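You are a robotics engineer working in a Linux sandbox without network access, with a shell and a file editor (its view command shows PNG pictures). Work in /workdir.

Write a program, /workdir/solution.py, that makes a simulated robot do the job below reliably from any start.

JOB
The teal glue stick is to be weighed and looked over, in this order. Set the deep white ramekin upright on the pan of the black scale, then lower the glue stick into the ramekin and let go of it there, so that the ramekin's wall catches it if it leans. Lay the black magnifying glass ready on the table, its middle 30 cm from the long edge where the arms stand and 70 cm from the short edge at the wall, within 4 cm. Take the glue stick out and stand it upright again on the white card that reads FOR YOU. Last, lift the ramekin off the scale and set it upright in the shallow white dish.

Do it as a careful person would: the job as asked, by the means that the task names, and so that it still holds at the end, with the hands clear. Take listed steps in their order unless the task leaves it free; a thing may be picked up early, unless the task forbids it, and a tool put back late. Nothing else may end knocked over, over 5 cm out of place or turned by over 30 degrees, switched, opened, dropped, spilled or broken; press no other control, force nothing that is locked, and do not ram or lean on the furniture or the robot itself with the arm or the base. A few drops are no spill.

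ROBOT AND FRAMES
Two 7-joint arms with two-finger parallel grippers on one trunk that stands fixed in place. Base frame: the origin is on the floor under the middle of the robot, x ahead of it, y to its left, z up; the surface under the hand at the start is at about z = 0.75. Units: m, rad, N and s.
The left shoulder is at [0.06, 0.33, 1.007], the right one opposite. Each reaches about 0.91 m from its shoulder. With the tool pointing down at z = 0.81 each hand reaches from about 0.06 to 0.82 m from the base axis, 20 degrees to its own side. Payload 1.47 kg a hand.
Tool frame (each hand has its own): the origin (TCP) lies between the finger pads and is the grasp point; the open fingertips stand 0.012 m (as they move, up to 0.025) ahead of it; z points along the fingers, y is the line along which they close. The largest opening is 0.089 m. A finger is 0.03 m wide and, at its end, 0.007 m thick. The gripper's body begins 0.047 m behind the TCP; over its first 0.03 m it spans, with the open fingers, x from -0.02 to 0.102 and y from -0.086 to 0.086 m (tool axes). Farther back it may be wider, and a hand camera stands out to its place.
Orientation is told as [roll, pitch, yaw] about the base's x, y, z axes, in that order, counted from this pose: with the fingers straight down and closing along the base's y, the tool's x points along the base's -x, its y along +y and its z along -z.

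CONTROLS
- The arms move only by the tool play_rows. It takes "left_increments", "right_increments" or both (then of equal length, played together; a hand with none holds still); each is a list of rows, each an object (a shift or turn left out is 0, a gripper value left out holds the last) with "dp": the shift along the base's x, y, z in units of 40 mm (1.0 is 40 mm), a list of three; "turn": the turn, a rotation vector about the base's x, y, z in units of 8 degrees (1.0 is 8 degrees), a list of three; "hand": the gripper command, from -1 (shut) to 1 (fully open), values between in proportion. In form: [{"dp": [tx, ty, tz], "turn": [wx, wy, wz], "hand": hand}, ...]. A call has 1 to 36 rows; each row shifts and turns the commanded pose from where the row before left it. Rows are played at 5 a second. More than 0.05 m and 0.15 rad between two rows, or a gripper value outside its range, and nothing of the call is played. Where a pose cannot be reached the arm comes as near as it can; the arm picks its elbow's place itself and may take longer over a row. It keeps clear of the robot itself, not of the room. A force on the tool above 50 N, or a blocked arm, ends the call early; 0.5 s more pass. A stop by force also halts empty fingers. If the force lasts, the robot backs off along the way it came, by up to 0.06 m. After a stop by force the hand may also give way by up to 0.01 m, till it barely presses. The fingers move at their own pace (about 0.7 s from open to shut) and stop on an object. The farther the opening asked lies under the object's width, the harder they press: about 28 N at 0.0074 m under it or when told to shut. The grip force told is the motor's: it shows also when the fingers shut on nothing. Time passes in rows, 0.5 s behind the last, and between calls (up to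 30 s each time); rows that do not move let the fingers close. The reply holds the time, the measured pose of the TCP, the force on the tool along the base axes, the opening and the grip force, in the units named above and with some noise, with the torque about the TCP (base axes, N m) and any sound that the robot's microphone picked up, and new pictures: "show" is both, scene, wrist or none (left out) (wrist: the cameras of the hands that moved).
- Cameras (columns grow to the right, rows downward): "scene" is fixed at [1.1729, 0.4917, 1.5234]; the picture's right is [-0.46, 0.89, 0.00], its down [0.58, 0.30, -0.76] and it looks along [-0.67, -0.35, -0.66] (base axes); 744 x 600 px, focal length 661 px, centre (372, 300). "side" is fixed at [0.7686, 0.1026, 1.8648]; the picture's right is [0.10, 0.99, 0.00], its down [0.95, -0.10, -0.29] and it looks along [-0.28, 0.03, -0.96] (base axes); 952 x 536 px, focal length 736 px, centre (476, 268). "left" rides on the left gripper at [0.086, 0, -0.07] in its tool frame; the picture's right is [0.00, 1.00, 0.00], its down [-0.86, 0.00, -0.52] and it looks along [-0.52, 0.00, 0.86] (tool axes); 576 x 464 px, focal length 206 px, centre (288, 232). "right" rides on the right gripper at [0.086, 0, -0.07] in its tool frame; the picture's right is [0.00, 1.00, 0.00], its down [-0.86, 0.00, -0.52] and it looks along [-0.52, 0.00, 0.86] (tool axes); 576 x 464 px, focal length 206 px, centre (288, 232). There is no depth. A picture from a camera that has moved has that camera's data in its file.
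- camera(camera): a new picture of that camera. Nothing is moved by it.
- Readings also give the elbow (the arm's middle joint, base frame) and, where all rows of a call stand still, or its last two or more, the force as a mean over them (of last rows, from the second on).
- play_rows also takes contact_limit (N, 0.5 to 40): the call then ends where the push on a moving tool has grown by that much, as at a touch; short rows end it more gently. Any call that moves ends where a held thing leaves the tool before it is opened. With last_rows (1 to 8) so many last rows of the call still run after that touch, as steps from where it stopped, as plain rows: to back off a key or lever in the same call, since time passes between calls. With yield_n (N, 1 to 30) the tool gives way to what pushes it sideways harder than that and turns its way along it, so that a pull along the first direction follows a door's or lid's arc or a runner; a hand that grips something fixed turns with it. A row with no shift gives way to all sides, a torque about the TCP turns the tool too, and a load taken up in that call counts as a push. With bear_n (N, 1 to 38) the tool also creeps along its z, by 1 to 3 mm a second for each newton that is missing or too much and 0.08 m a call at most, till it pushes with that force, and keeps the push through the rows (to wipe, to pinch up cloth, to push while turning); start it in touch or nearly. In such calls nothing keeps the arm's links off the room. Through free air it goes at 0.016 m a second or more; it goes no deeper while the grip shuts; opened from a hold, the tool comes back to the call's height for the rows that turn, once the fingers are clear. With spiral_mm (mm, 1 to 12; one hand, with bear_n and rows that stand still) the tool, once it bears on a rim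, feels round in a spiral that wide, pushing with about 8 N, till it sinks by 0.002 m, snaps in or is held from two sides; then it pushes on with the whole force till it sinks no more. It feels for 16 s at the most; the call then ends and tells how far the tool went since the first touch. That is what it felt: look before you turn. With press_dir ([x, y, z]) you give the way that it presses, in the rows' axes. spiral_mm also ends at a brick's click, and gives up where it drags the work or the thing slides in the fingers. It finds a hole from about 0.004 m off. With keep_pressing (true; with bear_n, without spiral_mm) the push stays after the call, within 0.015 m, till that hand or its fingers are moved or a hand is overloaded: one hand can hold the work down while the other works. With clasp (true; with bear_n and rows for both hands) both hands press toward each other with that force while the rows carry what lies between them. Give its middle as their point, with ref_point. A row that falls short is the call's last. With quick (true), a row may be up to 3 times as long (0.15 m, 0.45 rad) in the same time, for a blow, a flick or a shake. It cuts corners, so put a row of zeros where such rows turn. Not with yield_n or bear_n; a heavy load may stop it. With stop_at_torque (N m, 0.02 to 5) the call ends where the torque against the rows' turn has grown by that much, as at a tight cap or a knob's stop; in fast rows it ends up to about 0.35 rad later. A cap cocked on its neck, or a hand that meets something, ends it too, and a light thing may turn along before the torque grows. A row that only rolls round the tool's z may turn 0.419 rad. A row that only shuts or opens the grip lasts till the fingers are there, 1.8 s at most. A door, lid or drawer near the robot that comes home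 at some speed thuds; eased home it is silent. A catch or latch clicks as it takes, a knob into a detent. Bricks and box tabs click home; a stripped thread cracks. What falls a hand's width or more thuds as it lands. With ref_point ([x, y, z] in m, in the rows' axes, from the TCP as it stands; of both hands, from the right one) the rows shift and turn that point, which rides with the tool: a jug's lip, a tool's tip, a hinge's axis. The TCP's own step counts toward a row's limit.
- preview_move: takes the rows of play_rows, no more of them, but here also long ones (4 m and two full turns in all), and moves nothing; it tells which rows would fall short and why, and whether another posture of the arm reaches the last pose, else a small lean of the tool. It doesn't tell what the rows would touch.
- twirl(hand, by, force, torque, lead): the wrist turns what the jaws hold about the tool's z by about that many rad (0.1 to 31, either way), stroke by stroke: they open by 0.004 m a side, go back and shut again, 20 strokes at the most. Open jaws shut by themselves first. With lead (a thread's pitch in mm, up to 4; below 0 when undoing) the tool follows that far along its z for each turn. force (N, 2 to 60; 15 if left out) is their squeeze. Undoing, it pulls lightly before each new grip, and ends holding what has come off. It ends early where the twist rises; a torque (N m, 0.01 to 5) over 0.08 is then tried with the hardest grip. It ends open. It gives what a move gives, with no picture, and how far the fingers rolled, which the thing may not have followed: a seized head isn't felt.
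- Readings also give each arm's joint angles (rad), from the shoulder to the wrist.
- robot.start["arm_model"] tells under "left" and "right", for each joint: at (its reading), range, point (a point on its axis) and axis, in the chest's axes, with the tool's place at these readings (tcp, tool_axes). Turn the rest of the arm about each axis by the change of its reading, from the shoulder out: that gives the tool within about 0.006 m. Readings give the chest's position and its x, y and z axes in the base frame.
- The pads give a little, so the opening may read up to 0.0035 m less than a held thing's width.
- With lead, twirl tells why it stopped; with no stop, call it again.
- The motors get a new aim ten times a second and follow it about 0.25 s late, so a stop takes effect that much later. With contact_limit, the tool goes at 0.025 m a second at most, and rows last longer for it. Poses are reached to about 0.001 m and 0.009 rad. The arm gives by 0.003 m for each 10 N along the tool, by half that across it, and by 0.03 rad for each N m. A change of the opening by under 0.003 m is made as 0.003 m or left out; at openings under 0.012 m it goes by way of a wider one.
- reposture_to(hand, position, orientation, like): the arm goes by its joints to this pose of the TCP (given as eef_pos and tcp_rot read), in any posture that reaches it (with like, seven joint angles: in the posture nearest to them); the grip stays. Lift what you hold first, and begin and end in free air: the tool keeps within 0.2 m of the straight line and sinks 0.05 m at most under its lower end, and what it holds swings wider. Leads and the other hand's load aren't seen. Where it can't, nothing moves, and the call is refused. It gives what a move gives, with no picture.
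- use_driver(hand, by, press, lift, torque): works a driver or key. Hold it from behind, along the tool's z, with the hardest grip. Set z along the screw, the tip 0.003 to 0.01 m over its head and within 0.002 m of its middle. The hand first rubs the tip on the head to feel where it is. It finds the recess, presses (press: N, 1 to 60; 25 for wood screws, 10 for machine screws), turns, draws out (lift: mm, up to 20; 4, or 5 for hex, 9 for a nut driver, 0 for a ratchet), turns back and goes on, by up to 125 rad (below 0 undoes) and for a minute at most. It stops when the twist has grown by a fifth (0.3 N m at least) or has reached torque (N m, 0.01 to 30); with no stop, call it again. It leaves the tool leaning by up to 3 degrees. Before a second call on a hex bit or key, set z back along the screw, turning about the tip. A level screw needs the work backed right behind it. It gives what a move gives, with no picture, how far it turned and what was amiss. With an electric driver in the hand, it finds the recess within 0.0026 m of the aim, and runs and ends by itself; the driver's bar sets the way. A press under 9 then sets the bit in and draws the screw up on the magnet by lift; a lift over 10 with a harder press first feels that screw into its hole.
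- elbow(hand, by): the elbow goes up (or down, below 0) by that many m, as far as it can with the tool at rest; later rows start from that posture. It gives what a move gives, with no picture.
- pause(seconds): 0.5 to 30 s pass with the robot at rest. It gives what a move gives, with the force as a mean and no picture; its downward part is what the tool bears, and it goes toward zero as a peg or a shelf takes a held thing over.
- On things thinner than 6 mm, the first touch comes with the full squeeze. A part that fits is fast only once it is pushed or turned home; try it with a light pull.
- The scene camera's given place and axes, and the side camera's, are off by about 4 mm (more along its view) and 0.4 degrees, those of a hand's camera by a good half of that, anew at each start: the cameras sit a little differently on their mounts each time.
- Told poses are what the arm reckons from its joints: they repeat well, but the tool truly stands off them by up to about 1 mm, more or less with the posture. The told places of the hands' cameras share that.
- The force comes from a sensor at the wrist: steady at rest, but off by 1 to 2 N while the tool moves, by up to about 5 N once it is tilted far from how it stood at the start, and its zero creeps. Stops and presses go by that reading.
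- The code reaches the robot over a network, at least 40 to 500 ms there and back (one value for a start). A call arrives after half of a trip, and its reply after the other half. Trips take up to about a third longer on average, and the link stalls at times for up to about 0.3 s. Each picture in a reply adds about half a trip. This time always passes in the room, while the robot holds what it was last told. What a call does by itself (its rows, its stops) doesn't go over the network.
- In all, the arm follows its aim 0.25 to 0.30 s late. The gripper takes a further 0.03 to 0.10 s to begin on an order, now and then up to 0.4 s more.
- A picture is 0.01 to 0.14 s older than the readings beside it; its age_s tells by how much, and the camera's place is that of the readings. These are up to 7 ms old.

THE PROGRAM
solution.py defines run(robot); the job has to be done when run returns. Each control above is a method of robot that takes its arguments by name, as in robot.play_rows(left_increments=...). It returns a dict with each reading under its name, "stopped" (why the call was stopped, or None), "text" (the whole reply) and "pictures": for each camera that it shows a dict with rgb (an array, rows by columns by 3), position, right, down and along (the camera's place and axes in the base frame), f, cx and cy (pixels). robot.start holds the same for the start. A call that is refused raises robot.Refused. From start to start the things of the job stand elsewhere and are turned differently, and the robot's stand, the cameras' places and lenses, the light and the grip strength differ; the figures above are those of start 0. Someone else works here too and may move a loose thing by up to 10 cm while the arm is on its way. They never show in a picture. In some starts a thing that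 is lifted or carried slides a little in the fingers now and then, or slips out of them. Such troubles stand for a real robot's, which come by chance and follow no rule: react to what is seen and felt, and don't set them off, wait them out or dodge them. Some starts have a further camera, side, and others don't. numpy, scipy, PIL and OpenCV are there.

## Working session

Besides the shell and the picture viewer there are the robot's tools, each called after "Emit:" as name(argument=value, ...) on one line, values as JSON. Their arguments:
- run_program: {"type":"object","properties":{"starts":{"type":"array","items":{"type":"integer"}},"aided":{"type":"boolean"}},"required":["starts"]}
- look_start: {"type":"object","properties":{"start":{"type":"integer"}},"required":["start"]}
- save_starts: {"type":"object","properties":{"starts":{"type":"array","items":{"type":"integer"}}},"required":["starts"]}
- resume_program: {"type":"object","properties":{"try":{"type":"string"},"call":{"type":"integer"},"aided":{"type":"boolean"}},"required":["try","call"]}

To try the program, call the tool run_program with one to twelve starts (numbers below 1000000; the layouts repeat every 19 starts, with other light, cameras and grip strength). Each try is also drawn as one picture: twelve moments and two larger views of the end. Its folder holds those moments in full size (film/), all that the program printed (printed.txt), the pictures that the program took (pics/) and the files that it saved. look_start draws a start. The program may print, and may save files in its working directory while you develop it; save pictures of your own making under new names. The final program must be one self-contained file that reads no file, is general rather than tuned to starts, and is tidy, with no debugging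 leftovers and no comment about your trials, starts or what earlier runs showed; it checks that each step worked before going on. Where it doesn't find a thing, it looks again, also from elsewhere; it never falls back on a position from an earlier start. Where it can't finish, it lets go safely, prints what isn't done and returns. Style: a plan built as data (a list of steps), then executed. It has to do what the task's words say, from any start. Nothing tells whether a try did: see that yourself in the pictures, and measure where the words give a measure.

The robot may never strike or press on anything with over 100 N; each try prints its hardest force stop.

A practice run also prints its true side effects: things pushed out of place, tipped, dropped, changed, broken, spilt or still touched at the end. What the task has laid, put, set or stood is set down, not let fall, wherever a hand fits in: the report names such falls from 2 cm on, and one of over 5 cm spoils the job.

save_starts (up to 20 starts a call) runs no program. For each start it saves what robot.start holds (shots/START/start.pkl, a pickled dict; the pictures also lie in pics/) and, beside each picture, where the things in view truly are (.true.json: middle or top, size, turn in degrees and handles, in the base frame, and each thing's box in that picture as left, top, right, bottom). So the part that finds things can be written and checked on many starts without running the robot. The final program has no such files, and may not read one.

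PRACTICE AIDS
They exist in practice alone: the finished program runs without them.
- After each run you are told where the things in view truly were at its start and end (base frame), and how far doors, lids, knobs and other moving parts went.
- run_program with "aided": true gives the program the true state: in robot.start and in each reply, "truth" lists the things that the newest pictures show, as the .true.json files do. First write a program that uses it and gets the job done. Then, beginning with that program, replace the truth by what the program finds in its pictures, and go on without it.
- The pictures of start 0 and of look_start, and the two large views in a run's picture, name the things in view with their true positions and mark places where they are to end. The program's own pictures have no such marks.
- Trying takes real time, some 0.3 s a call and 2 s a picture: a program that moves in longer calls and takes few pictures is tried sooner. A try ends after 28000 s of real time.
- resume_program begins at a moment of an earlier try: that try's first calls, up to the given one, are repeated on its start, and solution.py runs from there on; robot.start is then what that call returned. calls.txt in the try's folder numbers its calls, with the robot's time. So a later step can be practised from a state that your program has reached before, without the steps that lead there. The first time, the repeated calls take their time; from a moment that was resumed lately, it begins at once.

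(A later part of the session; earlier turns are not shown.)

```bash
cd /workdir; sed -n 330,660p dev/prog.py
```

```text
    outline: np.ndarray
    marks: tuple = ()  # kinds of colour at these points; the first has to be in sight
    parts: tuple = ()  # convex pieces
    rests: tuple = (np.eye(4)[None],)  # groups of ways to lie on a level surface, the usual ones first
    round: bool = False
    grips: np.ndarray = None  # hand poses in the thing's frame
    opening: float = 0.0  # of the fingers, to reach round it
    width: float = 0.0  # of the fingers, shut on it


HALF_TURN = np.linspace(-np.pi / 2, np.pi / 2, 30, endpoint=False)
EITHER_WAY = turned(UP, angles(2))
PITCHES = turned(Y, np.array([0, 0.25, -0.25, 0.5, -0.5, 0.8, -0.8]))
CROSSWISE = combine(pose(lattice(0, 0, (0.025, 0.05, 0.075))), turned(Y, np.array([1.2, -1.2, 1.57, -1.57])))
TOPPLED = np.array([pose(0.0125 * np.sin(angle) * UP, angle * Y) for angle in (0.6, 1.0, 1.35, np.pi / 2)])
TARE_KEY = drum(0.012, 0, 0.024) + (-0.086, -0.055, 0)

# In the order in which they can lie on each other.
SHAPES = {
    "table corner": Shape(corner_edges(), [(WOOD, (0.03, -0.03, 0))] + [(NO_WOOD, (0.05, y, 0)) for y in np.arange(0.02, 0.4, 0.04)]),
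    "scale": Shape(slab_edges(GREY, 0.22, 0.17, 0.015, 0.017, 0.02),
                   [(GREY, (x, y, 0.018)) for x in (-0.09, 0.09) for y in (-0.065, 0.065)],
                   [block((-0.11, 0.11), (-0.085, 0.085), (0, 0.018)), TARE_KEY], [turned(UP, HALF_TURN)]),
    "card": Shape(slab_edges(WHITE, 0.127, 0.076, 0.001, 0.002, 0.004), [(WHITE, (0.045, 0, 0)), (WHITE, (-0.045, 0, 0))],
                  [block((-0.064, 0.064), (-0.038, 0.038), (0, 0.002))], [turned(UP, HALF_TURN)]),
    "dish": Shape(cone_edges(WHITE, (0.0545, 0.022), (0.055, 0.0235), 40),
                  [(WHITE, (0.035, 0, 0.015)), (WHITE, (-0.035, 0, 0.015))], bowl_parts(0.055, 0.008, 0.016, 0.024), round=True),
    "ramekin": Shape(ramekin_edges(), [(WHITE, (0, 0, 0.04)), (WHITE, (0, 0, 0.02))], bowl_parts(0.045, 0.005, 0.008, 0.046),
                     round=True, opening=0.034, width=0.008,
                     grips=combine(turned(UP, angles(24)), pose((0, 0.039, 0.043), -0.06 * X), EITHER_WAY, PITCHES[:5])),
    "magnifying glass": Shape(magnifier_edges(), [(BLACK, (x, 0, 0.009)) for x in (0, -0.03, -0.07)],
                              [block((-0.095, 0.012), (-0.013, 0.013), (0, 0.018)), drum(0.042, 0, 0.012) + 0.053 * X],
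                              [turned(UP, angles(60))], opening=0.05, width=0.024,
                              grips=combine(pose((-0.035, 0, 0.026)), EITHER_WAY, PITCHES[:5])),
    "glue stick": Shape(glue_stick_edges(), [(TEAL, (0, 0, 0.078)), (WHITE, (0, 0, 0.012))], [drum(0.0125, 0, 0.097, 8)],
                        [np.eye(4)[None], combine(turned(UP, angles(24)), TOPPLED)], round=True, opening=0.055, width=0.025,
                        grips=combine(turned(UP, angles(24)), np.vstack([pose(0.078 * UP) @ PITCHES, CROSSWISE]))),
}
NAMES = list(SHAPES)


# ---------------------------------------------------------------- fitting outlines

CHANCE = 0.3  # an outline point's match that speaks neither for nor against a pose
SLIDING = np.array([0.008, 0.008, 0, 0, 0, 0.06])  # spreads of shift and turn
ANY_WAY = np.array([0.006, 0.006, 0.008, 0.15, 0.15, 0.06])
SAGGING = np.array([0.003, 0.002, 0.006, 0, 0, 0])  # these two in the axes of the hand that holds the thing
PIVOTING = np.array([0.003, 0.002, 0.004, 0.06, 0.18, 0.04])


def match(shape, view, poses, reach):
    """For each pose, how well each outline point lies on an edge of its colour, and whether it is in sight."""
    frames, away = poses[:, :3, :3], place(poses) - view.eye
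    eye = np.einsum("ni,nij->nj", -away, frames)
    if shape.round:
        spin = turned(UP, np.arctan2(eye[:, 1], eye[:, 0]))[:, :3, :3]
        frames, eye = frames @ spin, np.einsum("ni,nij->nj", eye, spin)
    near, near_out, far, far_out, facing, inset, kind = np.split(shape.outline, [3, 6, 9, 12, 15, 16], 1)
    front = (eye @ facing.T > (near * facing).sum(1))[..., None]
    lens = np.swapaxes(view.matrix @ frames, 1, 2).astype(np.float32)
    ray = np.where(front, near, far) @ lens + (away @ view.matrix.T).astype(np.float32)[:, None]
    push = np.where(front, near_out, far_out) @ lens
    depth = np.maximum(ray[..., 2:], 1e-3)
    pixel = ray[..., :2] / depth
    out = (push[..., :2] - pixel * push[..., 2:]) / depth
    least = 1.3 / (norm(out, axis=-1, keepdims=True) + 1e-6)
    outer = pixel + out * np.maximum(reach, least)
    inner = pixel - out * np.maximum(np.minimum(reach, inset), least)
    contrast = ((sample(view.colour, outer) - sample(view.colour, inner)) ** 2).sum(-1)
    good = np.maximum(contrast / (contrast + 0.06), CHANCE * (kind[:, 0] == PALE))
    for each in np.unique(kind):
        these = kind[:, 0] == each
        good[:, these] *= sample(view.kinds[int(each)], (pixel - out * inset)[:, these])
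    return good, sample(view.clear, outer, cv2.INTER_NEAREST) * sample(view.clear, inner, cv2.INTER_NEAREST)


def score(shape, view, poses, reach):
    good, seen = match(shape, view, poses, reach)
    return ((good - CHANCE) * seen).mean(1)


@dataclass(frozen=True)
class Fit:
    pose: np.ndarray
    quality: float  # of the outline that is in sight
    seen: float  # share of the outline that is in sight
    doubt: float  # of the place, in metres

    @property
    def evidence(self):
        return self.seen * (self.quality - 0.42)

    @property
    def fair(self):
        return self.quality > 0.5 and self.seen > 0.25


def refine(shape, view, guess, spread, frame=None):
    """The best fit near a guess, shifted and turned in the frame's axes (cross-entropy search)."""
    frame = pose(place(guess)) if frame is None else frame
    inner, free = inv(frame) @ guess, np.diag(spread)[spread > 0]
    if shape.round:
        free[:, 3:] -= np.outer(free[:, 3:] @ inner[:3, 2], inner[:3, 2])

    def varied(tries):
        return frame @ pose(*np.split(tries @ free, 2, -1)) @ inner

    random, mean, root = np.random.default_rng(0), np.zeros(len(free)), np.eye(len(free))
    for reach in np.geomspace(0.005, 0.0007, 5 + 2 * len(free)):
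        tries = np.vstack([mean, mean + random.standard_normal((40 * len(free), len(free))) @ root.T])
        value = score(shape, view, varied(tries), float(reach)) - 0.002 * (tries ** 2).sum(1)
        best = tries[np.argsort(-value)[:len(tries) // 8]]
        root = np.linalg.cholesky(0.7 * (best - mean).T @ (best - mean) / len(best) + 0.1 * root @ root.T)
        mean = best.mean(0)
    found = varied(mean)
    good, seen = match(shape, view, found[None], 0.002)
    return Fit(found, (good * seen).sum() / max(seen.sum(), 1), seen.mean(), view.doubt * norm(place(found) - view.eye))


def loosen(shape, view, fit, spread, least, frame=None):
    """Let a fit tilt and rise, where the picture clearly calls for that."""
    loose = refine(shape, view, fit.pose, spread, frame)
    better = loose.quality > fit.quality + 0.08 and loose.evidence > fit.evidence + 0.06
    return loose if better and gap(loose.pose, fit.pose) > least else fit


def scan(shape, view, places, rests):
    """The best few distinct poses among all the places, each tried with every way to lie."""
    poses = []
    for rest in rests:
        alive = places
        for index, (kind, point) in enumerate(shape.marks):
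            pixel = np.round(view.project(alive + apply(rest, np.array([point])))).astype(int)
            column, row = np.clip(pixel, 0, np.subtract(view.clear.shape[::-1], 1)).T
            seen = (pixel[:, 0] == column) & (pixel[:, 1] == row) & (view.clear[row, column] > 0)
            alive = alive[np.where(seen, view.kinds[kind, row, column] > 0.4, index > 0)]
        poses.append(np.tile(rest, (len(alive), 1, 1)))
        poses[-1][:, :3, 3] += alive
    poses, best = np.vstack(poses), []
    for stride in (5, 1) if len(poses) else ():
        rough = replace(shape, outline=shape.outline[::stride])
        value = np.hstack([score(rough, view, poses[i:i + 8000], 0.005) for i in range(0, len(poses), 8000)])
        poses = poses[np.argsort(-value)[:1500]]
    while len(poses) and len(best) < 3:
        best.append(poses[0])
        poses = poses[norm(place(poses) - place(poses[0]), axis=1) > 0.03]
    return best


# ---------------------------------------------------------------- what is known of the table

CELL = 0.005
GRID = np.stack(np.meshgrid(np.arange(0.2, 1.0, CELL), np.arange(-0.75, 1.05, CELL)), -1)
LEVELS = TABLE_Z + np.arange(0.0, 0.13, 0.01)


def cells(points):
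    return np.clip(np.round((points[..., :2] - GRID[0, 0]) / CELL), 0, np.subtract(GRID.shape[1::-1], 1)).astype(np.int32)


def at_height(heights):
    return np.dstack([GRID, np.broadcast_to(heights, GRID.shape[:2])])


def intrusion(heights, margin, poses, points):
    """How deep the points, at each pose, dip into a map of heights that is widened by the margin."""
    points = apply(poses, points)
    column, row = np.moveaxis(cells(points), -1, 0)
    return (cv2.dilate(heights, disc(margin / CELL))[row, column] - points[..., 2]).max(-1)


class Scene:
    """Where the named things are, and how high anything else may stand."""

    def __init__(self):
        self.known = {}
        self.clutter = np.full(GRID.shape[:2], LEVELS[-1], np.float32)

    def __getitem__(self, name):
        return self.known[name].pose

    def suppose(self, name, where):
        self.known[name] = Fit(where, 0.0, 0.0, np.inf)

    def sighted(self, name):
        return name in self.known and np.isfinite(self.known[name].doubt)

    def parts(self, names):
        return [apply(self[name], part) for name in names if name in self.known for part in SHAPES[name].parts]

    def heights(self, names):
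        heights = np.full_like(self.clutter, TABLE_Z)
        for part in sorted(self.parts(names), key=lambda part: part[:, 2].max()):
            cv2.fillConvexPoly(heights, cv2.convexHull(cells(part)), max(TABLE_Z, part[:, 2].max()))
        return heights

    def heights_without(self, *names):
        return self.heights([name for name in NAMES if name not in names])

    def from_edge(self, points):
        """How far points lie behind the table's long edge."""
        if "table corner" not in self.known:
            return np.full(points.shape[:-1], np.inf)
        return apply(inv(self["table corner"]), points)[..., 0]

    def carve(self, view, names=()):
        """Nothing else stands between the camera and the bare table, or one of the named things."""
        unsure = disc(1.5 * view.doubt * view.focal)
        free = view.bare | cv2.dilate(view.cover(self.parts(names)), unsure)
        free = cv2.erode(cv2.morphologyEx(free, cv2.MORPH_CLOSE, disc(1)) & view.clear, unsure)
        for level in LEVELS[:-1]:
            seen_through = sample(free, view.project(at_height(level + 0.002)), cv2.INTER_NEAREST) > 0
            self.clutter[seen_through] = np.minimum(self.clutter[seen_through], level)
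        self.clutter[self.from_edge(at_height(TABLE_Z)) < 0.03] = TABLE_Z

    def unhidden(self, name, view):
        return view.behind(self.parts(NAMES[NAMES.index(name) + 1:]))

    def accept(self, name, view, fit):
        """Note a fit, unless it only bears out a more exact one."""
        if SHAPES[name].grips is not None and fit.doubt < 0.002:
            fit = loosen(SHAPES[name], view, fit, ANY_WAY, 0.011)
        old = self.known.get(name)
        if not (old and old.doubt < 0.6 * fit.doubt and gap(old.pose, fit.pose) < 3 * fit.doubt + 0.003):
            self.known[name] = fit

    def confirm(self, name, view):
        """Whether this view plainly shows the thing about where it was."""
        view = self.unhidden(name, view)
        fit = refine(SHAPES[name], view, self[name], SLIDING)
        if fit.fair and fit.quality > 0.6:
            self.accept(name, view, fit)
        return fit.fair and fit.quality > 0.6

    def search(self, name, views, radius=np.inf):
        """Whether the views together show the thing, within the radius of where it was."""
        shape, views = SHAPES[name], [self.unhidden(name, view) for view in views]
        places = at_height(self.heights(NAMES[:NAMES.index(name)] if shape.grips is not None else [])).reshape(-1, 3)
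        if name in self.known:
            places = places[norm(places[:, :2] - place(self[name])[:2], axis=1) < radius]
        guesses = [(self[name], 0.1)] if self.sighted(name) else []
        most, best, tried = 0.15, None, 0
        for rank, rests in enumerate(shape.rests):
            for view in views if most < 0.8 else ():
                for guess in scan(shape, view, places, rests):
                    fit = refine(shape, view, guess, SLIDING / 2)
                    if fit.fair and all(gap(fit.pose, other) > 0.015 for other, _ in guesses):
                        guesses.append((fit.pose, -0.1 * rank))
            for guess, favour in guesses[tried:]:
                fits = [refine(shape, view, guess, SLIDING) for view in views]
                evidence = favour + sum(max(fit.evidence, -0.15) for fit in fits)
                fair = [(view, fit) for view, fit in zip(views, fits) if fit.fair]
                if fair and evidence > most:
                    most, best = evidence, max(fair, key=lambda pair: pair[1].evidence / pair[1].doubt)
            tried = len(guesses)
        if best:
            self.accept(name, *best)
        return best is not None

    def spot(self, step):
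        return apply(self[step.target], np.array([step.spot]))[0]

    def holds(self, step):
        off = place(self[step.thing]) - self.spot(step)
        return norm(off[:2]) < step.within and abs(off[2]) < 0.02 and lean(self[step.thing]) < step.lean


# ---------------------------------------------------------------- choosing grips and ways

@dataclass
class Load:
    hand: str
    thing: str
    grip: np.ndarray  # the hand's pose in the thing's frame


def crowding(scene, tools, points, *ignored):
    """Cost of poses that bring the points near other things, or into them."""
    heights = scene.heights_without(*ignored)
    return (2 * UNFIT * ramp(intrusion(heights, 0.006, tools, points), 0.006, 0.016)
            + sum(ramp(intrusion(heights, margin, tools, points), 0.002, 0.012) for margin in (0.012, 0.02, 0.035))
            + sum(2 * ramp(intrusion(scene.clutter, margin, tools, points), 0.005, 0.03) for margin in (0, 0.015)))


def grasps(scene, hand, thing, now):
    """The best few ways to take hold of a thing, as costs and grips."""
    shape = SHAPES[thing]
    points, tools = hand_points(shape.opening, shape.width), scene[thing] @ shape.grips
    rise = np.maximum(0, intrusion(scene.heights_without(thing), 0.005, tools, points))
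    tools = raised(tools, rise)
    cost = (strain(hand, raised(tools, HOVER)) + crowding(scene, tools, points, thing) + 60 * rise + UNFIT * (rise > 0.026)
            + 0.25 * abs(posture(hand, tools)[:, 3] - now[3]))
    best = np.argsort(cost)[:np.clip((cost < UNFIT).sum(), 1, 120)]
    return cost[best], inv(scene[thing]) @ tools[best]


def landings(scene, hand, step, grips, rolls):
    """The ways to turn a thing on its spot, as poses of the thing, and their costs for each grip."""
    shape = SHAPES[step.thing]
    body = np.vstack(shape.parts)
    if step.lying:
        on_side = pose((-body[:, 2].max() / 2, 0, shape.width / 2), np.pi / 2 * Y)
        goals = pose(scene.spot(step)) @ turned(UP, np.pi + np.linspace(-0.8, 0.8, 7)) @ on_side
    else:
        goals = pose(scene.spot(step)) @ turned(UP, angles(24))
    tools = (goals @ grips[:, None]).reshape(-1, 4, 4)
    cost = strain(hand, raised(tools, HOVER)) + crowding(scene, tools, hand_points(shape.opening, shape.width), step.thing)
    cost += 0.25 * abs(posture(hand, tools)[:, 3] - np.repeat(rolls, len(goals)))
    return cost.reshape(len(grips), -1) + crowding(scene, goals, body, step.thing, step.target), goals


def stopovers(scene, thing):
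    """Steps that put the thing on a free spot of the table, near the middle so that both arms reach it."""
    spots = lattice(np.arange(0.1, 0.25, 0.02), np.arange(-1.3, -0.3, 0.02), 0)
    places = apply(scene["table corner"], spots)
    taken = np.maximum(scene.heights_without(thing), scene.clutter - 0.01)
    crowded = intrusion(taken, 0.075, pose(places), np.zeros((1, 3))) > 0.001
    order = np.argsort(norm(places[:, :2], axis=1) + 0.5 * abs(places[:, 1]) + crowded)[:32:8]
    ways = (False, True) if len(SHAPES[thing].rests) > 1 else (False,)
    return [Step(f"put the {thing} down", thing, "table corner", tuple(spots[i]), 0.08, np.pi, lying)
            for lying in ways for i in order]


def route(scene, hand, start, end, points, ignored, cruise):
    """Postures from above `start` to above `end` that keep the points clear, going round what is tall."""
    heights = np.maximum(scene.heights_without(*ignored), scene.clutter)
    share, span = np.linspace(0, 1, 31)[:, None], end[:3] - start[:3]
    bows = np.array([0, 0.15, -0.15, 0.3, -0.3, 0.45, -0.45]) if ignored else np.zeros(1)
    options = []
    for bow in bows:
        way = start + share * (end - start)
```

```bash
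cd /workdir; sed -n 660,1000p dev/prog.py
```

```text
        way = start + share * (end - start)
        way[:, :3] += bow * np.sin(np.pi * share) * np.cross(UP, span)
        run = np.r_[0, np.cumsum(norm(np.diff(way[:, :2], axis=0), axis=1))]
        need = way[:, 2] + intrusion(heights, 0.02, tool_at(hand, way), points) + CLEARANCE
        if cruise:
            need = np.maximum.reduce([need, way[:, 2], np.minimum(cruise, way[:, 2] + np.minimum(run, run[::-1]))])
        need[[0, -1]] = np.maximum(need[[0, -1]], (start[2], end[2]))
        way[:, 2] = (need - abs(run - run[:, None])).max(1)
        cost = way[:, 2].mean() + 0.1 * run[-1] + 0.1 * ramp(scene.from_edge(way[:, :3]), 0.06, 0).mean()
        options.append((cost + (strain(hand, tool_at(hand, way)) > UNFIT).mean(), bow, way))
    return min(options, key=lambda option: option[0])[2]


# ---------------------------------------------------------------- the robot's moves and looks

class Body:
    """The arms and the cameras."""

    def __init__(self, robot):
        self.robot, self.reading = robot, robot.start
        self.cameras = list(robot.start["pictures"])
        self.shifts = {hand: self.camera_shift(hand, robot.start["pictures"][hand]) for hand in HANDS}

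    def camera_shift(self, hand, picture):
        """How far a hand's camera sits off its told place, judged by where it sees the fingers."""
        tool = self.tool(hand)
        fit = refine(Shape(finger_edges(self.opening(hand))), View(hand, picture), tool, np.array([3, 3, 3, 0, 0, 0]) / 1000)
        return -place(inv(tool) @ fit.pose)

    def tool(self, hand):
        turn = Rotation.from_euler("xyz", self.reading[hand + "_tcp_rot"]).as_rotvec()
        return pose(self.reading[hand + "_eef_pos"], turn) @ turned(UP, np.pi)

    def posture(self, hand):
        """The hand's posture, with the roll counted the way round that the last joint has taken."""
        now = posture(hand, self.tool(hand))
        joint = self.reading[hand + "_joint angles"][6] * (1 if hand == "left" else -1)
        now[3] = joint + wrap(now[3] - joint)
        return now

    def opening(self, hand):
        return self.reading[hand + "_gripper_width"]

    def view(self, camera, picture=None):
        picture = picture or self.robot.camera(camera=camera)["pictures"][camera]
        parts = []
        for hand in HANDS:
            tool, elbow = self.tool(hand), np.array(self.reading[hand + "_elbow"])
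            gripper = gripper_parts(self.opening(hand))
            if hand == camera:  # only the faces towards the camera: what is held lies before the rest
                parts += [apply(tool, part[part[:, 0] > 0]) for part in gripper]
            else:
                parts += [apply(tool, part) for part in (*gripper, CAMERA_MOUNT, WRIST)]
                parts += [np.vstack([JOINT + elbow, JOINT + end]) for end in (apply(tool, 0.27 * UP), SHOULDERS[hand])]
        shift = self.tool(camera)[:3, :3] @ self.shifts[camera] if camera in HANDS else 0.0
        return View(camera, picture, shift).behind(parts)

    def settle(self, seconds=0.5):
        self.reading = self.robot.pause(seconds=seconds)

    def rows(self, hand, way, pace, turn_pace):
        """Even rows from where the hand is, through the postures of the way."""
        way = np.vstack([self.posture(hand), way])
        tools = tool_at(hand, way)
        turns = np.maximum(norm(turn_between(tools[:-1], tools[1:]), axis=1), norm(np.diff(way[:, 3:], axis=0), axis=1))
        clock = np.r_[0, np.cumsum(np.maximum(norm(np.diff(way[:, :3], axis=0), axis=1) / pace, turns / turn_pace) + 1e-9)]
        ticks = np.linspace(0, clock[-1], 1 + int(np.ceil(clock[-1])))
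        tools = tool_at(hand, np.transpose([np.interp(ticks, clock, column) for column in way.T]))
        return [{"dp": (shift / 0.04).tolist(), "turn": (turn / np.radians(8)).tolist()}
                for shift, turn in zip(np.diff(place(tools), axis=0), turn_between(tools[:-1], tools[1:]))]

    def play(self, hand, rows, **options):
        """Whether all the rows were played."""
        for first in range(0, len(rows), 36):
            self.reading = self.robot.play_rows(**{hand + "_increments": rows[first:first + 36]}, **options)
            if self.reading["stopped"]:
                return False
        return True

    def move(self, hand, way, pace):
        return self.play(hand, self.rows(hand, way, pace, min(0.11, 4 * pace)))

    def feel(self, hand, tool, force):
        """Creep towards a pose; whether something was touched on the way."""
        return not self.play(hand, self.rows(hand, posture(hand, tool), 0.004, 0.02), contact_limit=force)

    def fingers(self, hand, opening):
        self.play(hand, [{"hand": 2 * opening / 0.089 - 1}])

    def reaches(self, hand, tools):
        rows = self.rows(hand, posture(hand, np.array(tools)), 0.1, 0.5)
        return "fall short" not in self.robot.preview_move(**{hand + "_increments": rows[:36]})["text"]


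# ---------------------------------------------------------------- doing the steps

class Worker:
    def __init__(self, robot):
        self.body, self.scene, self.load = Body(robot), Scene(), None
        self.troubles = (Mishap, Impasse, robot.Refused)

    def glance(self, *cameras):
        """New views from these cameras."""
        self.body.settle()
        self.mind_load()
        views = [self.body.view(camera) for camera in cameras]
        for view in views:
            self.scene.carve(view.behind(self.scene.parts([self.load.thing] if self.load else [])))
        return views

    def survey(self):
        """Find everything and map what else is on the table."""
        body, scene = self.body, self.scene
        views = [body.view(camera, picture) for camera, picture in body.robot.start["pictures"].items()]
        for hand, post in [("right", RESTS["right"]), LOOKOUTS[0]]:
            self.check_way(body.move(hand, posture(hand, post), 0.035))
        views += self.glance(*body.cameras)
        for name in NAMES:
            if not scene.search(name, views):
                self.hunt(name)
        for view in views:
            scene.carve(view, NAMES)

    def find(self, name, view=None):
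        """Bring a thing's pose up to date: from the given view, else from all cameras, else from elsewhere."""
        if name == "table corner" or view and self.scene.confirm(name, view):
            return
        views = self.glance(*self.body.cameras)
        if not (self.scene.search(name, views, 0.15) or self.scene.search(name, views)):
            self.hunt(name)
            raise Mishap(f"The {name} had to be looked for from elsewhere.")

    def hunt(self, name):
        """Take the free hands to one lookout after another, until the thing shows."""
        views = []
        for hand, post in LOOKOUTS:
            if not self.load or self.load.hand != hand:
                self.make_room(hand)
                self.travel(hand, post)
                views += self.glance(hand)
                self.rest(hand)
                if self.scene.search(name, views + self.glance(*self.body.cameras)):
                    return
        raise Impasse(f"the {name} is nowhere to be seen")

    def mind_load(self):
        """Keep track of what is held, and notice when it is gone."""
        if self.load:
            hand, thing = self.load.hand, self.load.thing
            self.scene.suppose(thing, self.body.tool(hand) @ inv(self.load.grip))
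            if self.body.opening(hand) < 0.5 * SHAPES[thing].width:
                self.load = None
                self.body.settle(1.5)
                self.withdraw(hand)
                raise Mishap(f"The {thing} slipped out of the fingers.")

    def check_way(self, completed):
        if not completed:
            why = self.body.reading["stopped"]
            self.body.settle(1.0)
            self.mind_load()
            raise Mishap(f"A move was stopped: {why}")
        self.mind_load()

    def travel(self, hand, tool):
        """Move an empty hand to a pose, or a loaded one to above it."""
        body, start, end = self.body, self.body.posture(hand), posture(hand, tool)
        points = hand_points(body.opening(hand))
        if self.load and self.load.hand == hand:
            points = np.vstack([points, apply(inv(self.load.grip), np.vstack(SHAPES[self.load.thing].parts))])
            way, pace = route(self.scene, hand, start, end, points, [self.load.thing], None), 0.018
        else:
            way, pace = np.vstack([route(self.scene, hand, start, end, points, [], TABLE_Z + 0.18), end]), 0.035
        if way[0, 2] > start[2] + 0.002:
            self.check_way(body.move(hand, way[0], 0.6 * pace))
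        self.check_way(body.move(hand, way[1:], pace))

    def withdraw(self, hand):
        self.body.move(hand, posture(hand, raised(self.body.tool(hand), HOVER)), 0.015)

    def rest(self, hand):
        if gap(self.body.tool(hand), RESTS[hand]) > 0.02:
            self.travel(hand, RESTS[hand])

    def make_room(self, hand):
        """Send the other hand to its rest, unless it holds something."""
        if not self.load:
            self.rest(HANDS[1 - HANDS.index(hand)])

    def choose_grasp(self, step):
        """The cheapest hand and grip that can both take the thing and set it down, or None."""
        options = []
        for hand in HANDS:
            cost, grips = grasps(self.scene, hand, step.thing, self.body.posture(hand))
            rolls = posture(hand, self.scene[step.thing] @ grips)[:, 3]
            more, goals = landings(self.scene, hand, step, grips, rolls)
            options += [(cost[i] + row.min(), hand, grips[i], goals[row.argmin()]) for i, row in enumerate(more)]
        for cost, hand, grip, goal in sorted(options, key=lambda option: option[0])[:10]:
            if cost < UNFIT:
                self.make_room(hand)
                start, end = self.scene[step.thing] @ grip, goal @ grip
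                if self.body.reaches(hand, [raised(start, HOVER), start, raised(start, HOVER), raised(end, HOVER), end]):
                    return hand, grip
        return None

    def choose_landing(self, step):
        """The cheapest pose for the load on the step's spot, or None."""
        hand, grip = self.load.hand, self.load.grip
        (cost,), goals = landings(self.scene, hand, step, grip[None], self.body.posture(hand)[3])
        for i in np.argsort(cost)[:6]:
            if cost[i] < UNFIT and self.body.reaches(hand, [raised(goals[i] @ grip, CLEARANCE), goals[i] @ grip]):
                return goals[i]
        return None

    def first_workable(self, choose, step):
        """The step itself, or else a stopover, with what `choose` has chosen for it."""
        for errand in [step, *stopovers(self.scene, step.thing)]:
            choice = choose(errand)
            if choice is not None:
                return errand, choice
        raise Impasse(f"there is no safe way to move the {step.thing}")

    def pick_up(self, step):
        body, scene, thing, shape = self.body, self.scene, step.thing, SHAPES[step.thing]
        if not scene.sighted(thing):
            self.find(thing)
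        _, (hand, grip) = self.first_workable(self.choose_grasp, step)
        self.travel(hand, raised(scene[thing] @ grip, HOVER))
        body.fingers(hand, shape.opening)
        for height, allowed in ((HOVER, 0.015), (0.05, 0.008), (0.0, 0.008)):
            before = scene[thing]
            if height and height < HOVER:
                self.check_way(body.move(hand, posture(hand, raised(before @ grip, height)), 0.012))
            elif not height and body.feel(hand, before @ grip, 4):
                self.withdraw(hand)
                raise Mishap(f"The hand met something on its way down to the {thing}.")
            self.find(thing, *self.glance(hand))
            if gap(before @ grip, scene[thing] @ grip) > allowed:
                if not height:
                    self.withdraw(hand)
                raise Mishap(f"The {thing} is not where it was last seen.")
        body.fingers(hand, 0.0)
        if abs(body.opening(hand) - shape.width) > 0.0045:
            body.fingers(hand, shape.opening)
            self.withdraw(hand)
            raise Mishap(f"The fingers did not close on the {thing} as they should.")
        self.load = Load(hand, thing, inv(scene[thing]) @ body.tool(hand))

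    def inspect(self, step):
        """See how the load sits in the fingers, and where its target is."""
        load, shape = self.load, SHAPES[self.load.thing]
        view, = self.glance(load.hand)
        tool = self.body.tool(load.hand)
        fit = loosen(shape, view, refine(shape, view, self.scene[load.thing], SAGGING, tool), PIVOTING, 0.002, tool)
        if fit.quality > 0.35:
            load.grip = inv(fit.pose) @ tool
            self.mind_load()
        self.find(step.target, view)

    def set_down(self, step):
        body, scene, load = self.body, self.scene, self.load
        step, goal = self.first_workable(self.choose_landing, step)
        aim = goal @ load.grip
        self.travel(load.hand, aim)
        self.inspect(step)
        goal = self.choose_landing(step)
        if goal is None or gap(aim, goal @ load.grip) > 0.025:
            raise Mishap(f"The {step.target} or the {step.thing} has shifted.")
        aim = goal @ load.grip
        self.check_way(body.move(load.hand, posture(load.hand, raised(aim, place(body.tool(load.hand) - aim)[2])), 0.008))
        for force in (2, 4):
            body.feel(load.hand, raised(aim, -0.012), force)
            self.inspect(step)
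            if place(scene[step.thing])[2] < place(goal)[2] + 0.008:
                break
        if not scene.holds(step):
            raise Mishap(f"The {step.thing} did not come down on its spot.")
        self.let_go()
        scene.suppose(step.thing, goal)
        view, = self.glance(load.hand)
        self.find(step.thing, view)
        self.find(step.target, view)

    def let_go(self):
        hand, shape, self.load = self.load.hand, SHAPES[self.load.thing], None
        self.body.fingers(hand, shape.opening)
        self.withdraw(hand)

    def perform(self, step, once_done=False):
        """Carry out a step until it is seen to hold. One that was done before is first only looked over."""
        for _ in range(ATTEMPTS):
            try:
                if once_done and not self.load:
                    self.find(step.thing)
                    self.find(step.target)
                    if self.scene.holds(step):
                        return
                if not self.load:
                    self.pick_up(step)
                self.set_down(step)
                if self.scene.holds(step):
                    return
            except Mishap as mishap:
                print(mishap)
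        raise Impasse("too many attempts")

    def stand_back(self):
        """Put down what is held, on a free spot if it can be, and take both hands away."""
        if self.load:
            with suppress(*self.troubles):
                self.set_down(stopovers(self.scene, self.load.thing)[0])
        if self.load:
            tool = self.body.tool(self.load.hand)
            self.body.feel(self.load.hand, raised(tool, TABLE_Z - place(tool)[2]), 2)
            self.let_go()
        for hand in HANDS:
            with suppress(*self.troubles):
                self.rest(hand)


def run(robot):
    worker, to_do = Worker(robot), list(PLAN)
    try:
        worker.survey()
        while to_do:
            worker.perform(to_do[0])
            print("Done:", to_do.pop(0).text)
        worker.stand_back()
        to_do = [step for i, step in enumerate(PLAN) if all(later.thing != step.thing for later in PLAN[i + 1:])]
        while to_do:
            worker.perform(to_do[0], once_done=True)
            to_do.pop(0)
        print("The job is done.")
    except worker.troubles as reason:
        print(f"Stopping ({reason}). Not done:", "; ".join(step.text for step in to_do))
    worker.stand_back()
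```

```bash
cd /workdir; cat dev/harness.py dev/tr.sh dev/rp.py dev/ed.py; cat solution.py
```

```text
import sys,time,pickle,traceback; sys.path.insert(0,'/workdir/dev')
import numpy as np, cv2
import prog as P
from prog import *
from scipy.spatial.transform import Rotation
TN={'ramekin':'bead bowl','glue stick':'glue stick','magnifying glass':'magnifying glass','card':'gift card','dish':'bead dish','scale':'bead scale','table corner':'craft table'}
HH={'ramekin':0.023,'glue stick':0.0485,'magnifying glass':0.009,'card':0.001,'dish':0.012,'scale':0.009}
np.set_printoptions(precision=3,suppress=True,linewidth=200)
class Proxy:
    def __init__(s,robot,opts):
        s.r=robot; s.Refused=robot.Refused; s.start=dict(robot.start); s.opts=opts; s.truth={}; s.t=0; s.f=open('trace.txt','w'); s.n=0; s.peak=0
        if opts.get('noside'): s.start['pictures']={k:v for k,v in s.start['pictures'].items() if k!='side'}
        s.calls=[('start',{},s.start)]; s.note(s.start)
    def say(s,*a): print(f'[{s.t:.0f}|{s.n}]',*a,file=s.f,flush=True)
    def note(s,r):
        s.t=r.get('time_s',s.t)
        for t in r.get('truth') or []: s.truth[t['name']]=t
    def __getattr__(s,name):
        def call(**k):
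            r=getattr(s.r,name)(**k); s.n+=1; s.note(r); s.calls.append((name,k,r))
            if name=='play_rows':
                h='left' if 'left_increments' in k else 'right'
                s.say(' rows',h,len(k[h+'_increments']),np.array(r[h+'_eef_pos']),'w',r[h+'_gripper_width'],'F',r[h+'_wrist_force'],'q',np.round(r[h+'_joint angles'],1).tolist(),(r['stopped'] or '')[:45],*[l[:70] for l in r['text'].split('\n') if 'reach' in l])
            if name=='preview_move' and 'short' in r['text']: s.say(' preview',r['text'][:200])
            return r
        return call
    def err(s,name,p):
        t=s.truth.get(TN[name])
        if not t: return ''
        if name=='table corner': return f"err {np.round((place(p)-[t['top'][0]-0.52,t['top'][1]+0.85,0.75])*1000)} yaw {np.arctan2(p[1,0],p[0,0]):.3f}"
        return f"err {np.round((apply(p,HH[name]*UP[None])[0]-t['centre'])*1000)} lean {np.degrees(lean(p)):.0f}/{t['tilt']}"
def instrument(px):
    def wrapm(cls,name,after):
        f=getattr(cls,name)
        def g(self,*a,**k):
            t=time.process_time(); r=f(self,*a,**k); after(self,r,time.process_time()-t,*a); return r
        setattr(cls,name,g)
    def tell(sc,n):
        k=sc.known.get(n); return '' if k is None else f"{place(k.pose)} q{k.quality:.2f} s{k.seen:.2f} d{k.doubt*1000:.1f} {px.err(n,k.pose)}"
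    wrapm(Scene,'confirm',lambda sc,r,t,n,*a: px.say('confirm',n,r,tell(sc,n)))
    wrapm(Scene,'search',lambda sc,r,t,n,*a: px.say('SEARCH',n,a[1:],r,tell(sc,n),f'{t:.1f}s'))
    wrapm(Worker,'inspect',lambda w,r,t,st: px.say('in hand',st.thing,np.round(place(w.load.grip)*1000),px.err(st.thing,w.scene[st.thing])))
    wrapm(Worker,'choose_grasp',lambda w,r,t,st: r is not None and px.say('GRASP',st.text,st.lying,None if r is None else (r[0],posture(r[0],w.scene[st.thing]@r[1])),f'{t:.1f}s'))
    wrapm(Worker,'choose_landing',lambda w,r,t,st: px.say('landing',st.text,st.lying,None if r is None else posture(w.load.hand,r@w.load.grip),f'{t:.1f}s'))
    def keep(w,r,t,*a): px.maps.append(w.scene.clutter.copy())
    px.maps=[]; wrapm(Worker,'survey',keep); wrapm(Worker,'perform',keep)
    def pr(*a):
        px.say('>>',*a)
        if not str(a[0]).startswith('Done'): print(f'[{px.t:.0f}]',*a)
    P.print=pr
def run(robot,hook=None,**opts):
    px=Proxy(robot,opts); instrument(px)
    if hook: hook(px)
    try: P.run(px)
    except Exception: print(traceback.format_exc()[-1200:])
    finally:
        pickle.dump((px.calls,px.maps),open('log.pkl','wb'))

def dropper(table):
    """table: start number -> list of (carry number, share of the way, tilt rad, tilt heading rad, speed-keeping)"""
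    import os,re
    start=int(re.search(r'start(\d+)',os.getcwd()).group(1))
    def hook(px):
        todo=list(table.get(start,[])); state={'n':0}; move=Body.move
        def mv(self,hand,way,pace):
            if pace==0.018 and norm(np.atleast_2d(way)[-1,:2]-self.posture(hand)[:2])>0.05:
                state['n']+=1
                if todo and todo[0][0]==state['n']:
                    _,share,tilt,head=todo.pop(0); rows=self.rows(hand,way,pace,0.07); k=max(1,int(len(rows)*share)); rows=rows[:k]
                    n=int(np.ceil(tilt/0.1)); t=(-np.cross(UP,heading(head))*-tilt/max(n,1)/np.radians(8))
                    rows+=[{'turn':t.tolist()}]*n
                    if n: rows+=[{}]*3
                    rows[-1]=dict(rows[-1],hand=0.6 if self.opening(hand)>0.015 else -0.1)
                    self.play(hand,rows); self.play(hand,[{}]*3)
                    self.play(hand,[{'dp':[0,0,0.5]}]*3+[{'turn':(-t).tolist()}]*n); self.fingers(hand,0)
                    px.say('FORCED DROP'); self.reading=dict(self.reading,stopped='forced drop'); return False
            return move(self,hand,way,pace)
        Body.move=mv
    return hook
#!/bin/bash
# condensed trace
grep -v ' rows \| landing' /workdir/runs/$1/trace.txt | sed -e 's/\[ */[/g; s/  */ /g; s/magnifying glass/mag/; s/glue stick/glue/; s/confirm //' | cut -c1-150
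import sys,pickle,time; sys.path.insert(0,'/workdir/dev')
import prog as P; from prog import *
from harness import TN,HH
from PIL import Image
np.set_printoptions(precision=3,suppress=True,linewidth=200)
class Fake:
    def __init__(s,d): s.start=d
class Log:
    def __init__(s,run):
        s.calls,s.maps=pickle.load(open(f'/workdir/runs/{run}/log.pkl','rb')); s.body=Body(Fake(s.calls[0][2]))
    def at(s,i):
        s.body.reading=next(s.calls[j][2] for j in range(i,-1,-1) if 'left_eef_pos' in s.calls[j][2])
        (c,p),=s.calls[i][2]['pictures'].items(); s.rgb=p['rgb']; s.cam=c
        s.truth={t['name']:t for j in range(i+1) for t in s.calls[j][2].get('truth') or []}
        return s.body.view(c,p)
    def true(s,n):
        t=s.truth[TN[n]]; return pose(np.array(t['centre'])-HH[n]*UP,(np.radians(t['yaw'])+(np.pi/2 if n=='scale' else 0))*UP)
def overlay(shape,view,p,rgb,size=330,pad=1.5):
    F=p[:3,:3]; eye=F.T@(view.eye-place(p))
    if shape.round:
        S=turned(UP,np.arctan2(eye[1],eye[0]))[:3,:3]; F=F@S; eye=S.T@eye
    o=shape.outline; front=(o[:,12:15]@eye>(o[:,:3]*o[:,12:15]).sum(1))[:,None]
    uv=view.project(np.where(front,o[:,:3],o[:,6:9])@F.T+place(p)); g,seen=match(shape,view,p[None],0.002)
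    uv=np.clip(uv,-100,1000); c=(uv.min(0)+uv.max(0))/2; w=(uv.max(0)-uv.min(0)).max()*pad; K=size/w
    A=np.array([[K,0,size/2-K*c[0]],[0,K,size/2-K*c[1]]]); im=cv2.warpAffine(rgb,A,(size,size),flags=cv2.INTER_CUBIC)
    for q,a,b in zip(uv,g[0],seen[0]): cv2.circle(im,tuple(np.round(A@np.r_[q,1]).astype(int).tolist()),2,((0,255,0) if a>0.4 else (255,0,0)) if b else (0,0,255),-1)
    return im
def sheet(ims,cols,out='/workdir/dev/t.png'):
    ims=list(ims)
    while len(ims)%cols: ims.append(0*ims[0])
    Image.fromarray(np.vstack([np.hstack(ims[i:i+cols]) for i in range(0,len(ims),cols)])).save(out)
class Ed:
    def __init__(s,f='/workdir/dev/prog.py'): s.f=f; s.s=open(f).read()
    def r(s,a,b):
        assert s.s.count(a)==1,(s.s.count(a),a); s.s=s.s.replace(a,b); return s
    def between(s,a,b,new):
        assert s.s.count(a)==1,(s.s.count(a),a); i=s.s.index(a); j=s.s.index(b,i+1); s.s=s.s[:i]+new+s.s[j:]; return s
    def __enter__(s): return s
    def __exit__(s,t,*a):
        if t is None: open(s.f,'w').write(s.s)
import sys; sys.path.insert(0,'/workdir/dev')
import harness
T={1:[(1,0.75,0,0),(3,0.3,0.7,0.0)],2:[(2,0.4,0.7,3.14)],3:[(2,1.0,0.5,1.0)],4:[(3,0.7,0,0),(5,0.6,0.7,1.5)],6:[(4,0.3,0.6,-1.5)],7:[(5,0.8,0,0)]}
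def run(robot): harness.run(robot,harness.dropper(T))
```

```bash
cd /workdir; dev/tr.sh 010_start4 | sed -n 1,150p | cut -c1-140 | tail -95
```

```text
[226|154] GRASP stand the glue on the card False ('right', array([0.497, -0.25 , 0.828, 0.082, 0. , 0. ])) 0.5s
[231|158] glue True [0.497 -0.25 0.75 ] q0.83 s1.00 d1.7 err [0. -1. 0.] lean 0/0
[234|161] glue True [0.498 -0.249 0.75 ] q0.83 s1.00 d1.5 err [1. -0. 0.] lean 0/0
[238|164] glue True [0.498 -0.25 0.75 ] q0.84 s1.00 d1.2 err [1. -1. 0.] lean 0/0
[244|170] card True [0.5 -0.367 0.75 ] q0.95 s0.75 d1.4 err [-0. -0. 0.] lean 0/0
[244|170] in hand glue [1. 1. 78.] err [0. -0. -1.] lean 0/0
[249|175] card True [0.5 -0.367 0.75 ] q0.94 s0.70 d1.2 err [-0. 0. 0.] lean 0/0
[249|175] in hand glue [1. -0. 78.] err [0. 0. -1.] lean 0/0
[253|179] glue True [0.499 -0.367 0.752] q0.66 s1.00 d1.7 err [-1. -1. -1.] lean 0/0
[253|179] card True [0.499 -0.367 0.75 ] q0.94 s0.82 d1.7 err [-1. -0. 0.] lean 0/0
[253|179] >> Done: stand the glue on the card
[253|180] GRASP set the ramekin in the dish False ('right', array([0.545, -0.04 , 0.811, 0.508, -0.06 , -0. ])) 0.7s
[259|184] ramekin True [0.578 -0.06 0.768] q0.81 s0.93 d1.5 err [0. -0. 0.] lean 0/0
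[262|187] ramekin True [0.578 -0.06 0.768] q0.74 s0.93 d1.4 err [-0. -0. 0.] lean 0/0
[266|190] ramekin True [0.578 -0.06 0.768] q0.70 s0.78 d1.1 err [0. -0. 0.] lean 0/0
[273|196] dish True [0.593 -0.228 0.75 ] q0.91 s0.47 d1.4 err [-0. -1. 0.] lean 0/0
[273|196] in hand ramekin [-39. -1. 44.] err [-2. 1. 0.] lean 0/0
[278|201] dish False [0.593 -0.228 0.75 ] q0.91 s0.47 d1.4 err [-0. 0. 0.] lean 0/0
[279|206] SEARCH dish (0.15,) True [0.593 -0.228 0.75 ] q0.91 s0.47 d1.4 err [-0. 0. 0.] lean 0/0 0.2s
[279|206] in hand ramekin [-34. -8. 42.] err [3. 12. 4.] lean 9/0
[279|206] >> The ramekin did not come down on its spot.
[284|211] dish True [0.592 -0.229 0.75 ] q0.92 s0.53 d1.3 err [-1. -1. 0.] lean 0/0
[284|211] in hand ramekin [-31. -8. 37.] err [0. 13. 6.] lean 6/9
[289|216] dish False [0.592 -0.229 0.75 ] q0.92 s0.53 d1.3 err [-1. 0. -3.] lean 0/7
[291|221] SEARCH dish (0.15,) True [0.592 -0.229 0.75 ] q0.92 s0.53 d1.3 err [-1. 0. -3.] lean 0/7 0.3s
[291|221] in hand ramekin [-27. -11. 34.] err [-2. 18. 10.] lean 0/3
[294|224] dish False [0.592 -0.229 0.75 ] q0.92 s0.53 d1.3 err [-1. 0. -3.] lean 0/7
[295|229] SEARCH dish (0.15,) True [0.592 -0.229 0.75 ] q0.92 s0.53 d1.3 err [-1. 1. -3.] lean 0/7 0.3s
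[295|229] in hand ramekin [-24. -13. 32.] err [-2. 21. 12.] lean 0/3
[300|233] ramekin True [0.59 -0.236 0.766] q0.77 s0.95 d1.5 err [-1. -2. -1.] lean 0/14
[300|233] dish True [0.592 -0.229 0.75 ] q0.86 s0.53 d1.6 err [0. -1. 0.] lean 0/0
[300|233] >> Done: set the ramekin in the dish
[308|240] SEARCH mag (0.15,) False [0.697 -0.846 0.75 ] q0.68 s1.00 d1.5 err [-2. 0. 0.] lean 0/0 0.1s
[308|240] SEARCH mag () False [0.697 -0.846 0.75 ] q0.68 s1.00 d1.5 err [-2. 0. 0.] lean 0/0 5.6s
[326|249] SEARCH mag () False [0.697 -0.846 0.75 ] q0.68 s1.00 d1.5 err [-2. 0. 0.] lean 0/0 6.4s
[354|260] SEARCH mag () False [0.697 -0.846 0.75 ] q0.68 s1.00 d1.5 err [-2. 0. 0.] lean 0/0 7.7s
[383|271] SEARCH mag () False [0.697 -0.846 0.75 ] q0.68 s1.00 d1.5 err [-2. 0. 0.] lean 0/0 8.5s
[404|280] SEARCH mag () True [0.697 -0.846 0.75 ] q0.68 s1.00 d1.5 err [-2. 0. 0.] lean 0/0 10.2s
[404|280] >> The mag had to be looked for from elsewhere.
[416|285] SEARCH mag (0.15,) False [0.697 -0.846 0.75 ] q0.68 s1.00 d1.5 err [-2. 0. 0.] lean 0/0 0.1s
[416|285] SEARCH mag () False [0.697 -0.846 0.75 ] q0.68 s1.00 d1.5 err [-2. 0. 0.] lean 0/0 5.7s
[434|294] SEARCH mag () False [0.697 -0.846 0.75 ] q0.68 s1.00 d1.5 err [-2. 0. 0.] lean 0/0 6.5s
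[462|305] SEARCH mag () False [0.697 -0.846 0.75 ] q0.68 s1.00 d1.5 err [-2. 0. 0.] lean 0/0 7.4s
[491|316] SEARCH mag () False [0.697 -0.846 0.75 ] q0.68 s1.00 d1.5 err [-2. 0. 0.] lean 0/0 7.9s
[511|325] SEARCH mag () True [0.697 -0.846 0.75 ] q0.68 s1.00 d1.5 err [-2. 0. 0.] lean 0/0 10.4s
[511|325] >> The mag had to be looked for from elsewhere.
[523|330] SEARCH mag (0.15,) False [0.697 -0.846 0.75 ] q0.68 s1.00 d1.5 err [-2. 0. 0.] lean 0/0 0.2s
[523|330] SEARCH mag () False [0.697 -0.846 0.75 ] q0.68 s1.00 d1.5 err [-2. 0. 0.] lean 0/0 5.8s
[541|339] SEARCH mag () False [0.697 -0.846 0.75 ] q0.68 s1.00 d1.5 err [-2. 0. 0.] lean 0/0 6.5s
[569|350] SEARCH mag () False [0.697 -0.846 0.75 ] q0.68 s1.00 d1.5 err [-2. 0. 0.] lean 0/0 6.8s
[597|361] SEARCH mag () False [0.697 -0.846 0.75 ] q0.68 s1.00 d1.5 err [-2. 0. 0.] lean 0/0 9.1s
[619|370] SEARCH mag () True [0.697 -0.846 0.75 ] q0.68 s1.00 d1.5 err [-2. 0. 0.] lean 0/0 8.6s
[619|370] >> The mag had to be looked for from elsewhere.
[629|375] SEARCH mag (0.15,) False [0.697 -0.846 0.75 ] q0.68 s1.00 d1.5 err [-2. 0. 0.] lean 0/0 0.1s
[629|375] SEARCH mag () False [0.697 -0.846 0.75 ] q0.68 s1.00 d1.5 err [-2. 0. 0.] lean 0/0 5.1s
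[647|384] SEARCH mag () False [0.697 -0.846 0.75 ] q0.68 s1.00 d1.5 err [-2. 0. 0.] lean 0/0 6.3s
[675|395] SEARCH mag () False [0.697 -0.846 0.75 ] q0.68 s1.00 d1.5 err [-2. 0. 0.] lean 0/0 7.1s
[703|406] SEARCH mag () False [0.697 -0.846 0.75 ] q0.68 s1.00 d1.5 err [-2. 0. 0.] lean 0/0 7.6s
[723|415] SEARCH mag () True [0.697 -0.846 0.75 ] q0.68 s1.00 d1.5 err [-2. 0. 0.] lean 0/0 9.0s
[723|415] >> The mag had to be looked for from elsewhere.
[734|420] SEARCH mag (0.15,) False [0.697 -0.846 0.75 ] q0.68 s1.00 d1.5 err [-2. 0. 0.] lean 0/0 0.1s
[734|420] SEARCH mag () False [0.697 -0.846 0.75 ] q0.68 s1.00 d1.5 err [-2. 0. 0.] lean 0/0 5.2s
[752|429] SEARCH mag () False [0.697 -0.846 0.75 ] q0.68 s1.00 d1.5 err [-2. 0. 0.] lean 0/0 5.8s
[778|440] SEARCH mag () False [0.697 -0.846 0.75 ] q0.68 s1.00 d1.5 err [-2. 0. 0.] lean 0/0 7.6s
[807|451] SEARCH mag () False [0.697 -0.846 0.75 ] q0.68 s1.00 d1.5 err [-2. 0. 0.] lean 0/0 8.0s
[828|460] SEARCH mag () True [0.697 -0.846 0.75 ] q0.68 s1.00 d1.5 err [-2. 0. 0.] lean 0/0 9.5s
[828|460] >> The mag had to be looked for from elsewhere.
[839|465] SEARCH mag (0.15,) False [0.697 -0.846 0.75 ] q0.68 s1.00 d1.5 err [-2. 0. 0.] lean 0/0 0.1s
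[839|465] SEARCH mag () False [0.697 -0.846 0.75 ] q0.68 s1.00 d1.5 err [-2. 0. 0.] lean 0/0 4.9s
[856|474] SEARCH mag () False [0.697 -0.846 0.75 ] q0.68 s1.00 d1.5 err [-2. 0. 0.] lean 0/0 6.4s
[885|485] SEARCH mag () False [0.697 -0.846 0.75 ] q0.68 s1.00 d1.5 err [-2. 0. 0.] lean 0/0 7.6s
[914|496] SEARCH mag () False [0.697 -0.846 0.75 ] q0.68 s1.00 d1.5 err [-2. 0. 0.] lean 0/0 8.7s
[935|505] SEARCH mag () True [0.697 -0.846 0.75 ] q0.68 s1.00 d1.5 err [-2. 0. 0.] lean 0/0 9.4s
[935|505] >> The mag had to be looked for from elsewhere.
[946|510] SEARCH mag (0.15,) False [0.697 -0.846 0.75 ] q0.68 s1.00 d1.5 err [-2. 0. 0.] lean 0/0 0.1s
[946|510] SEARCH mag () False [0.697 -0.846 0.75 ] q0.68 s1.00 d1.5 err [-2. 0. 0.] lean 0/0 5.6s
[964|519] SEARCH mag () False [0.697 -0.846 0.75 ] q0.68 s1.00 d1.5 err [-2. 0. 0.] lean 0/0 6.6s
[992|530] SEARCH mag () False [0.697 -0.846 0.75 ] q0.68 s1.00 d1.5 err [-2. 0. 0.] lean 0/0 7.7s
[1021|541] SEARCH mag () False [0.697 -0.846 0.75 ] q0.68 s1.00 d1.5 err [-2. 0. 0.] lean 0/0 8.0s
[1042|550] SEARCH mag () True [0.697 -0.846 0.75 ] q0.68 s1.00 d1.5 err [-2. 0. 0.] lean 0/0 9.2s
[1042|550] >> The mag had to be looked for from elsewhere.
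[1052|555] SEARCH mag (0.15,) False [0.697 -0.846 0.75 ] q0.68 s1.00 d1.5 err [-2. 0. 0.] lean 0/0 0.1s
[1052|555] SEARCH mag () False [0.697 -0.846 0.75 ] q0.68 s1.00 d1.5 err [-2. 0. 0.] lean 0/0 5.6s
[1070|564] SEARCH mag () False [0.697 -0.846 0.75 ] q0.68 s1.00 d1.5 err [-2. 0. 0.] lean 0/0 6.9s
[1099|575] SEARCH mag () False [0.697 -0.846 0.75 ] q0.68 s1.00 d1.5 err [-2. 0. 0.] lean 0/0 8.5s
[1128|586] SEARCH mag () False [0.697 -0.846 0.75 ] q0.68 s1.00 d1.5 err [-2. 0. 0.] lean 0/0 9.7s
[1151|595] SEARCH mag () True [0.697 -0.846 0.75 ] q0.68 s1.00 d1.5 err [-2. 0. 0.] lean 0/0 10.6s
[1151|595] >> The mag had to be looked for from elsewhere.
[1163|600] SEARCH mag (0.15,) False [0.697 -0.846 0.75 ] q0.68 s1.00 d1.5 err [-2. 0. 0.] lean 0/0 0.2s
[1163|600] SEARCH mag () False [0.697 -0.846 0.75 ] q0.68 s1.00 d1.5 err [-2. 0. 0.] lean 0/0 6.3s
[1182|609] SEARCH mag () False [0.697 -0.846 0.75 ] q0.68 s1.00 d1.5 err [-2. 0. 0.] lean 0/0 7.1s
[1210|620] SEARCH mag () False [0.697 -0.846 0.75 ] q0.68 s1.00 d1.5 err [-2. 0. 0.] lean 0/0 7.6s
[1240|631] SEARCH mag () False [0.697 -0.846 0.75 ] q0.68 s1.00 d1.5 err [-2. 0. 0.] lean 0/0 9.3s
[1261|640] SEARCH mag () True [0.697 -0.846 0.75 ] q0.68 s1.00 d1.5 err [-2. 0. 0.] lean 0/0 9.8s
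[1261|640] >> The mag had to be looked for from elsewhere.
```

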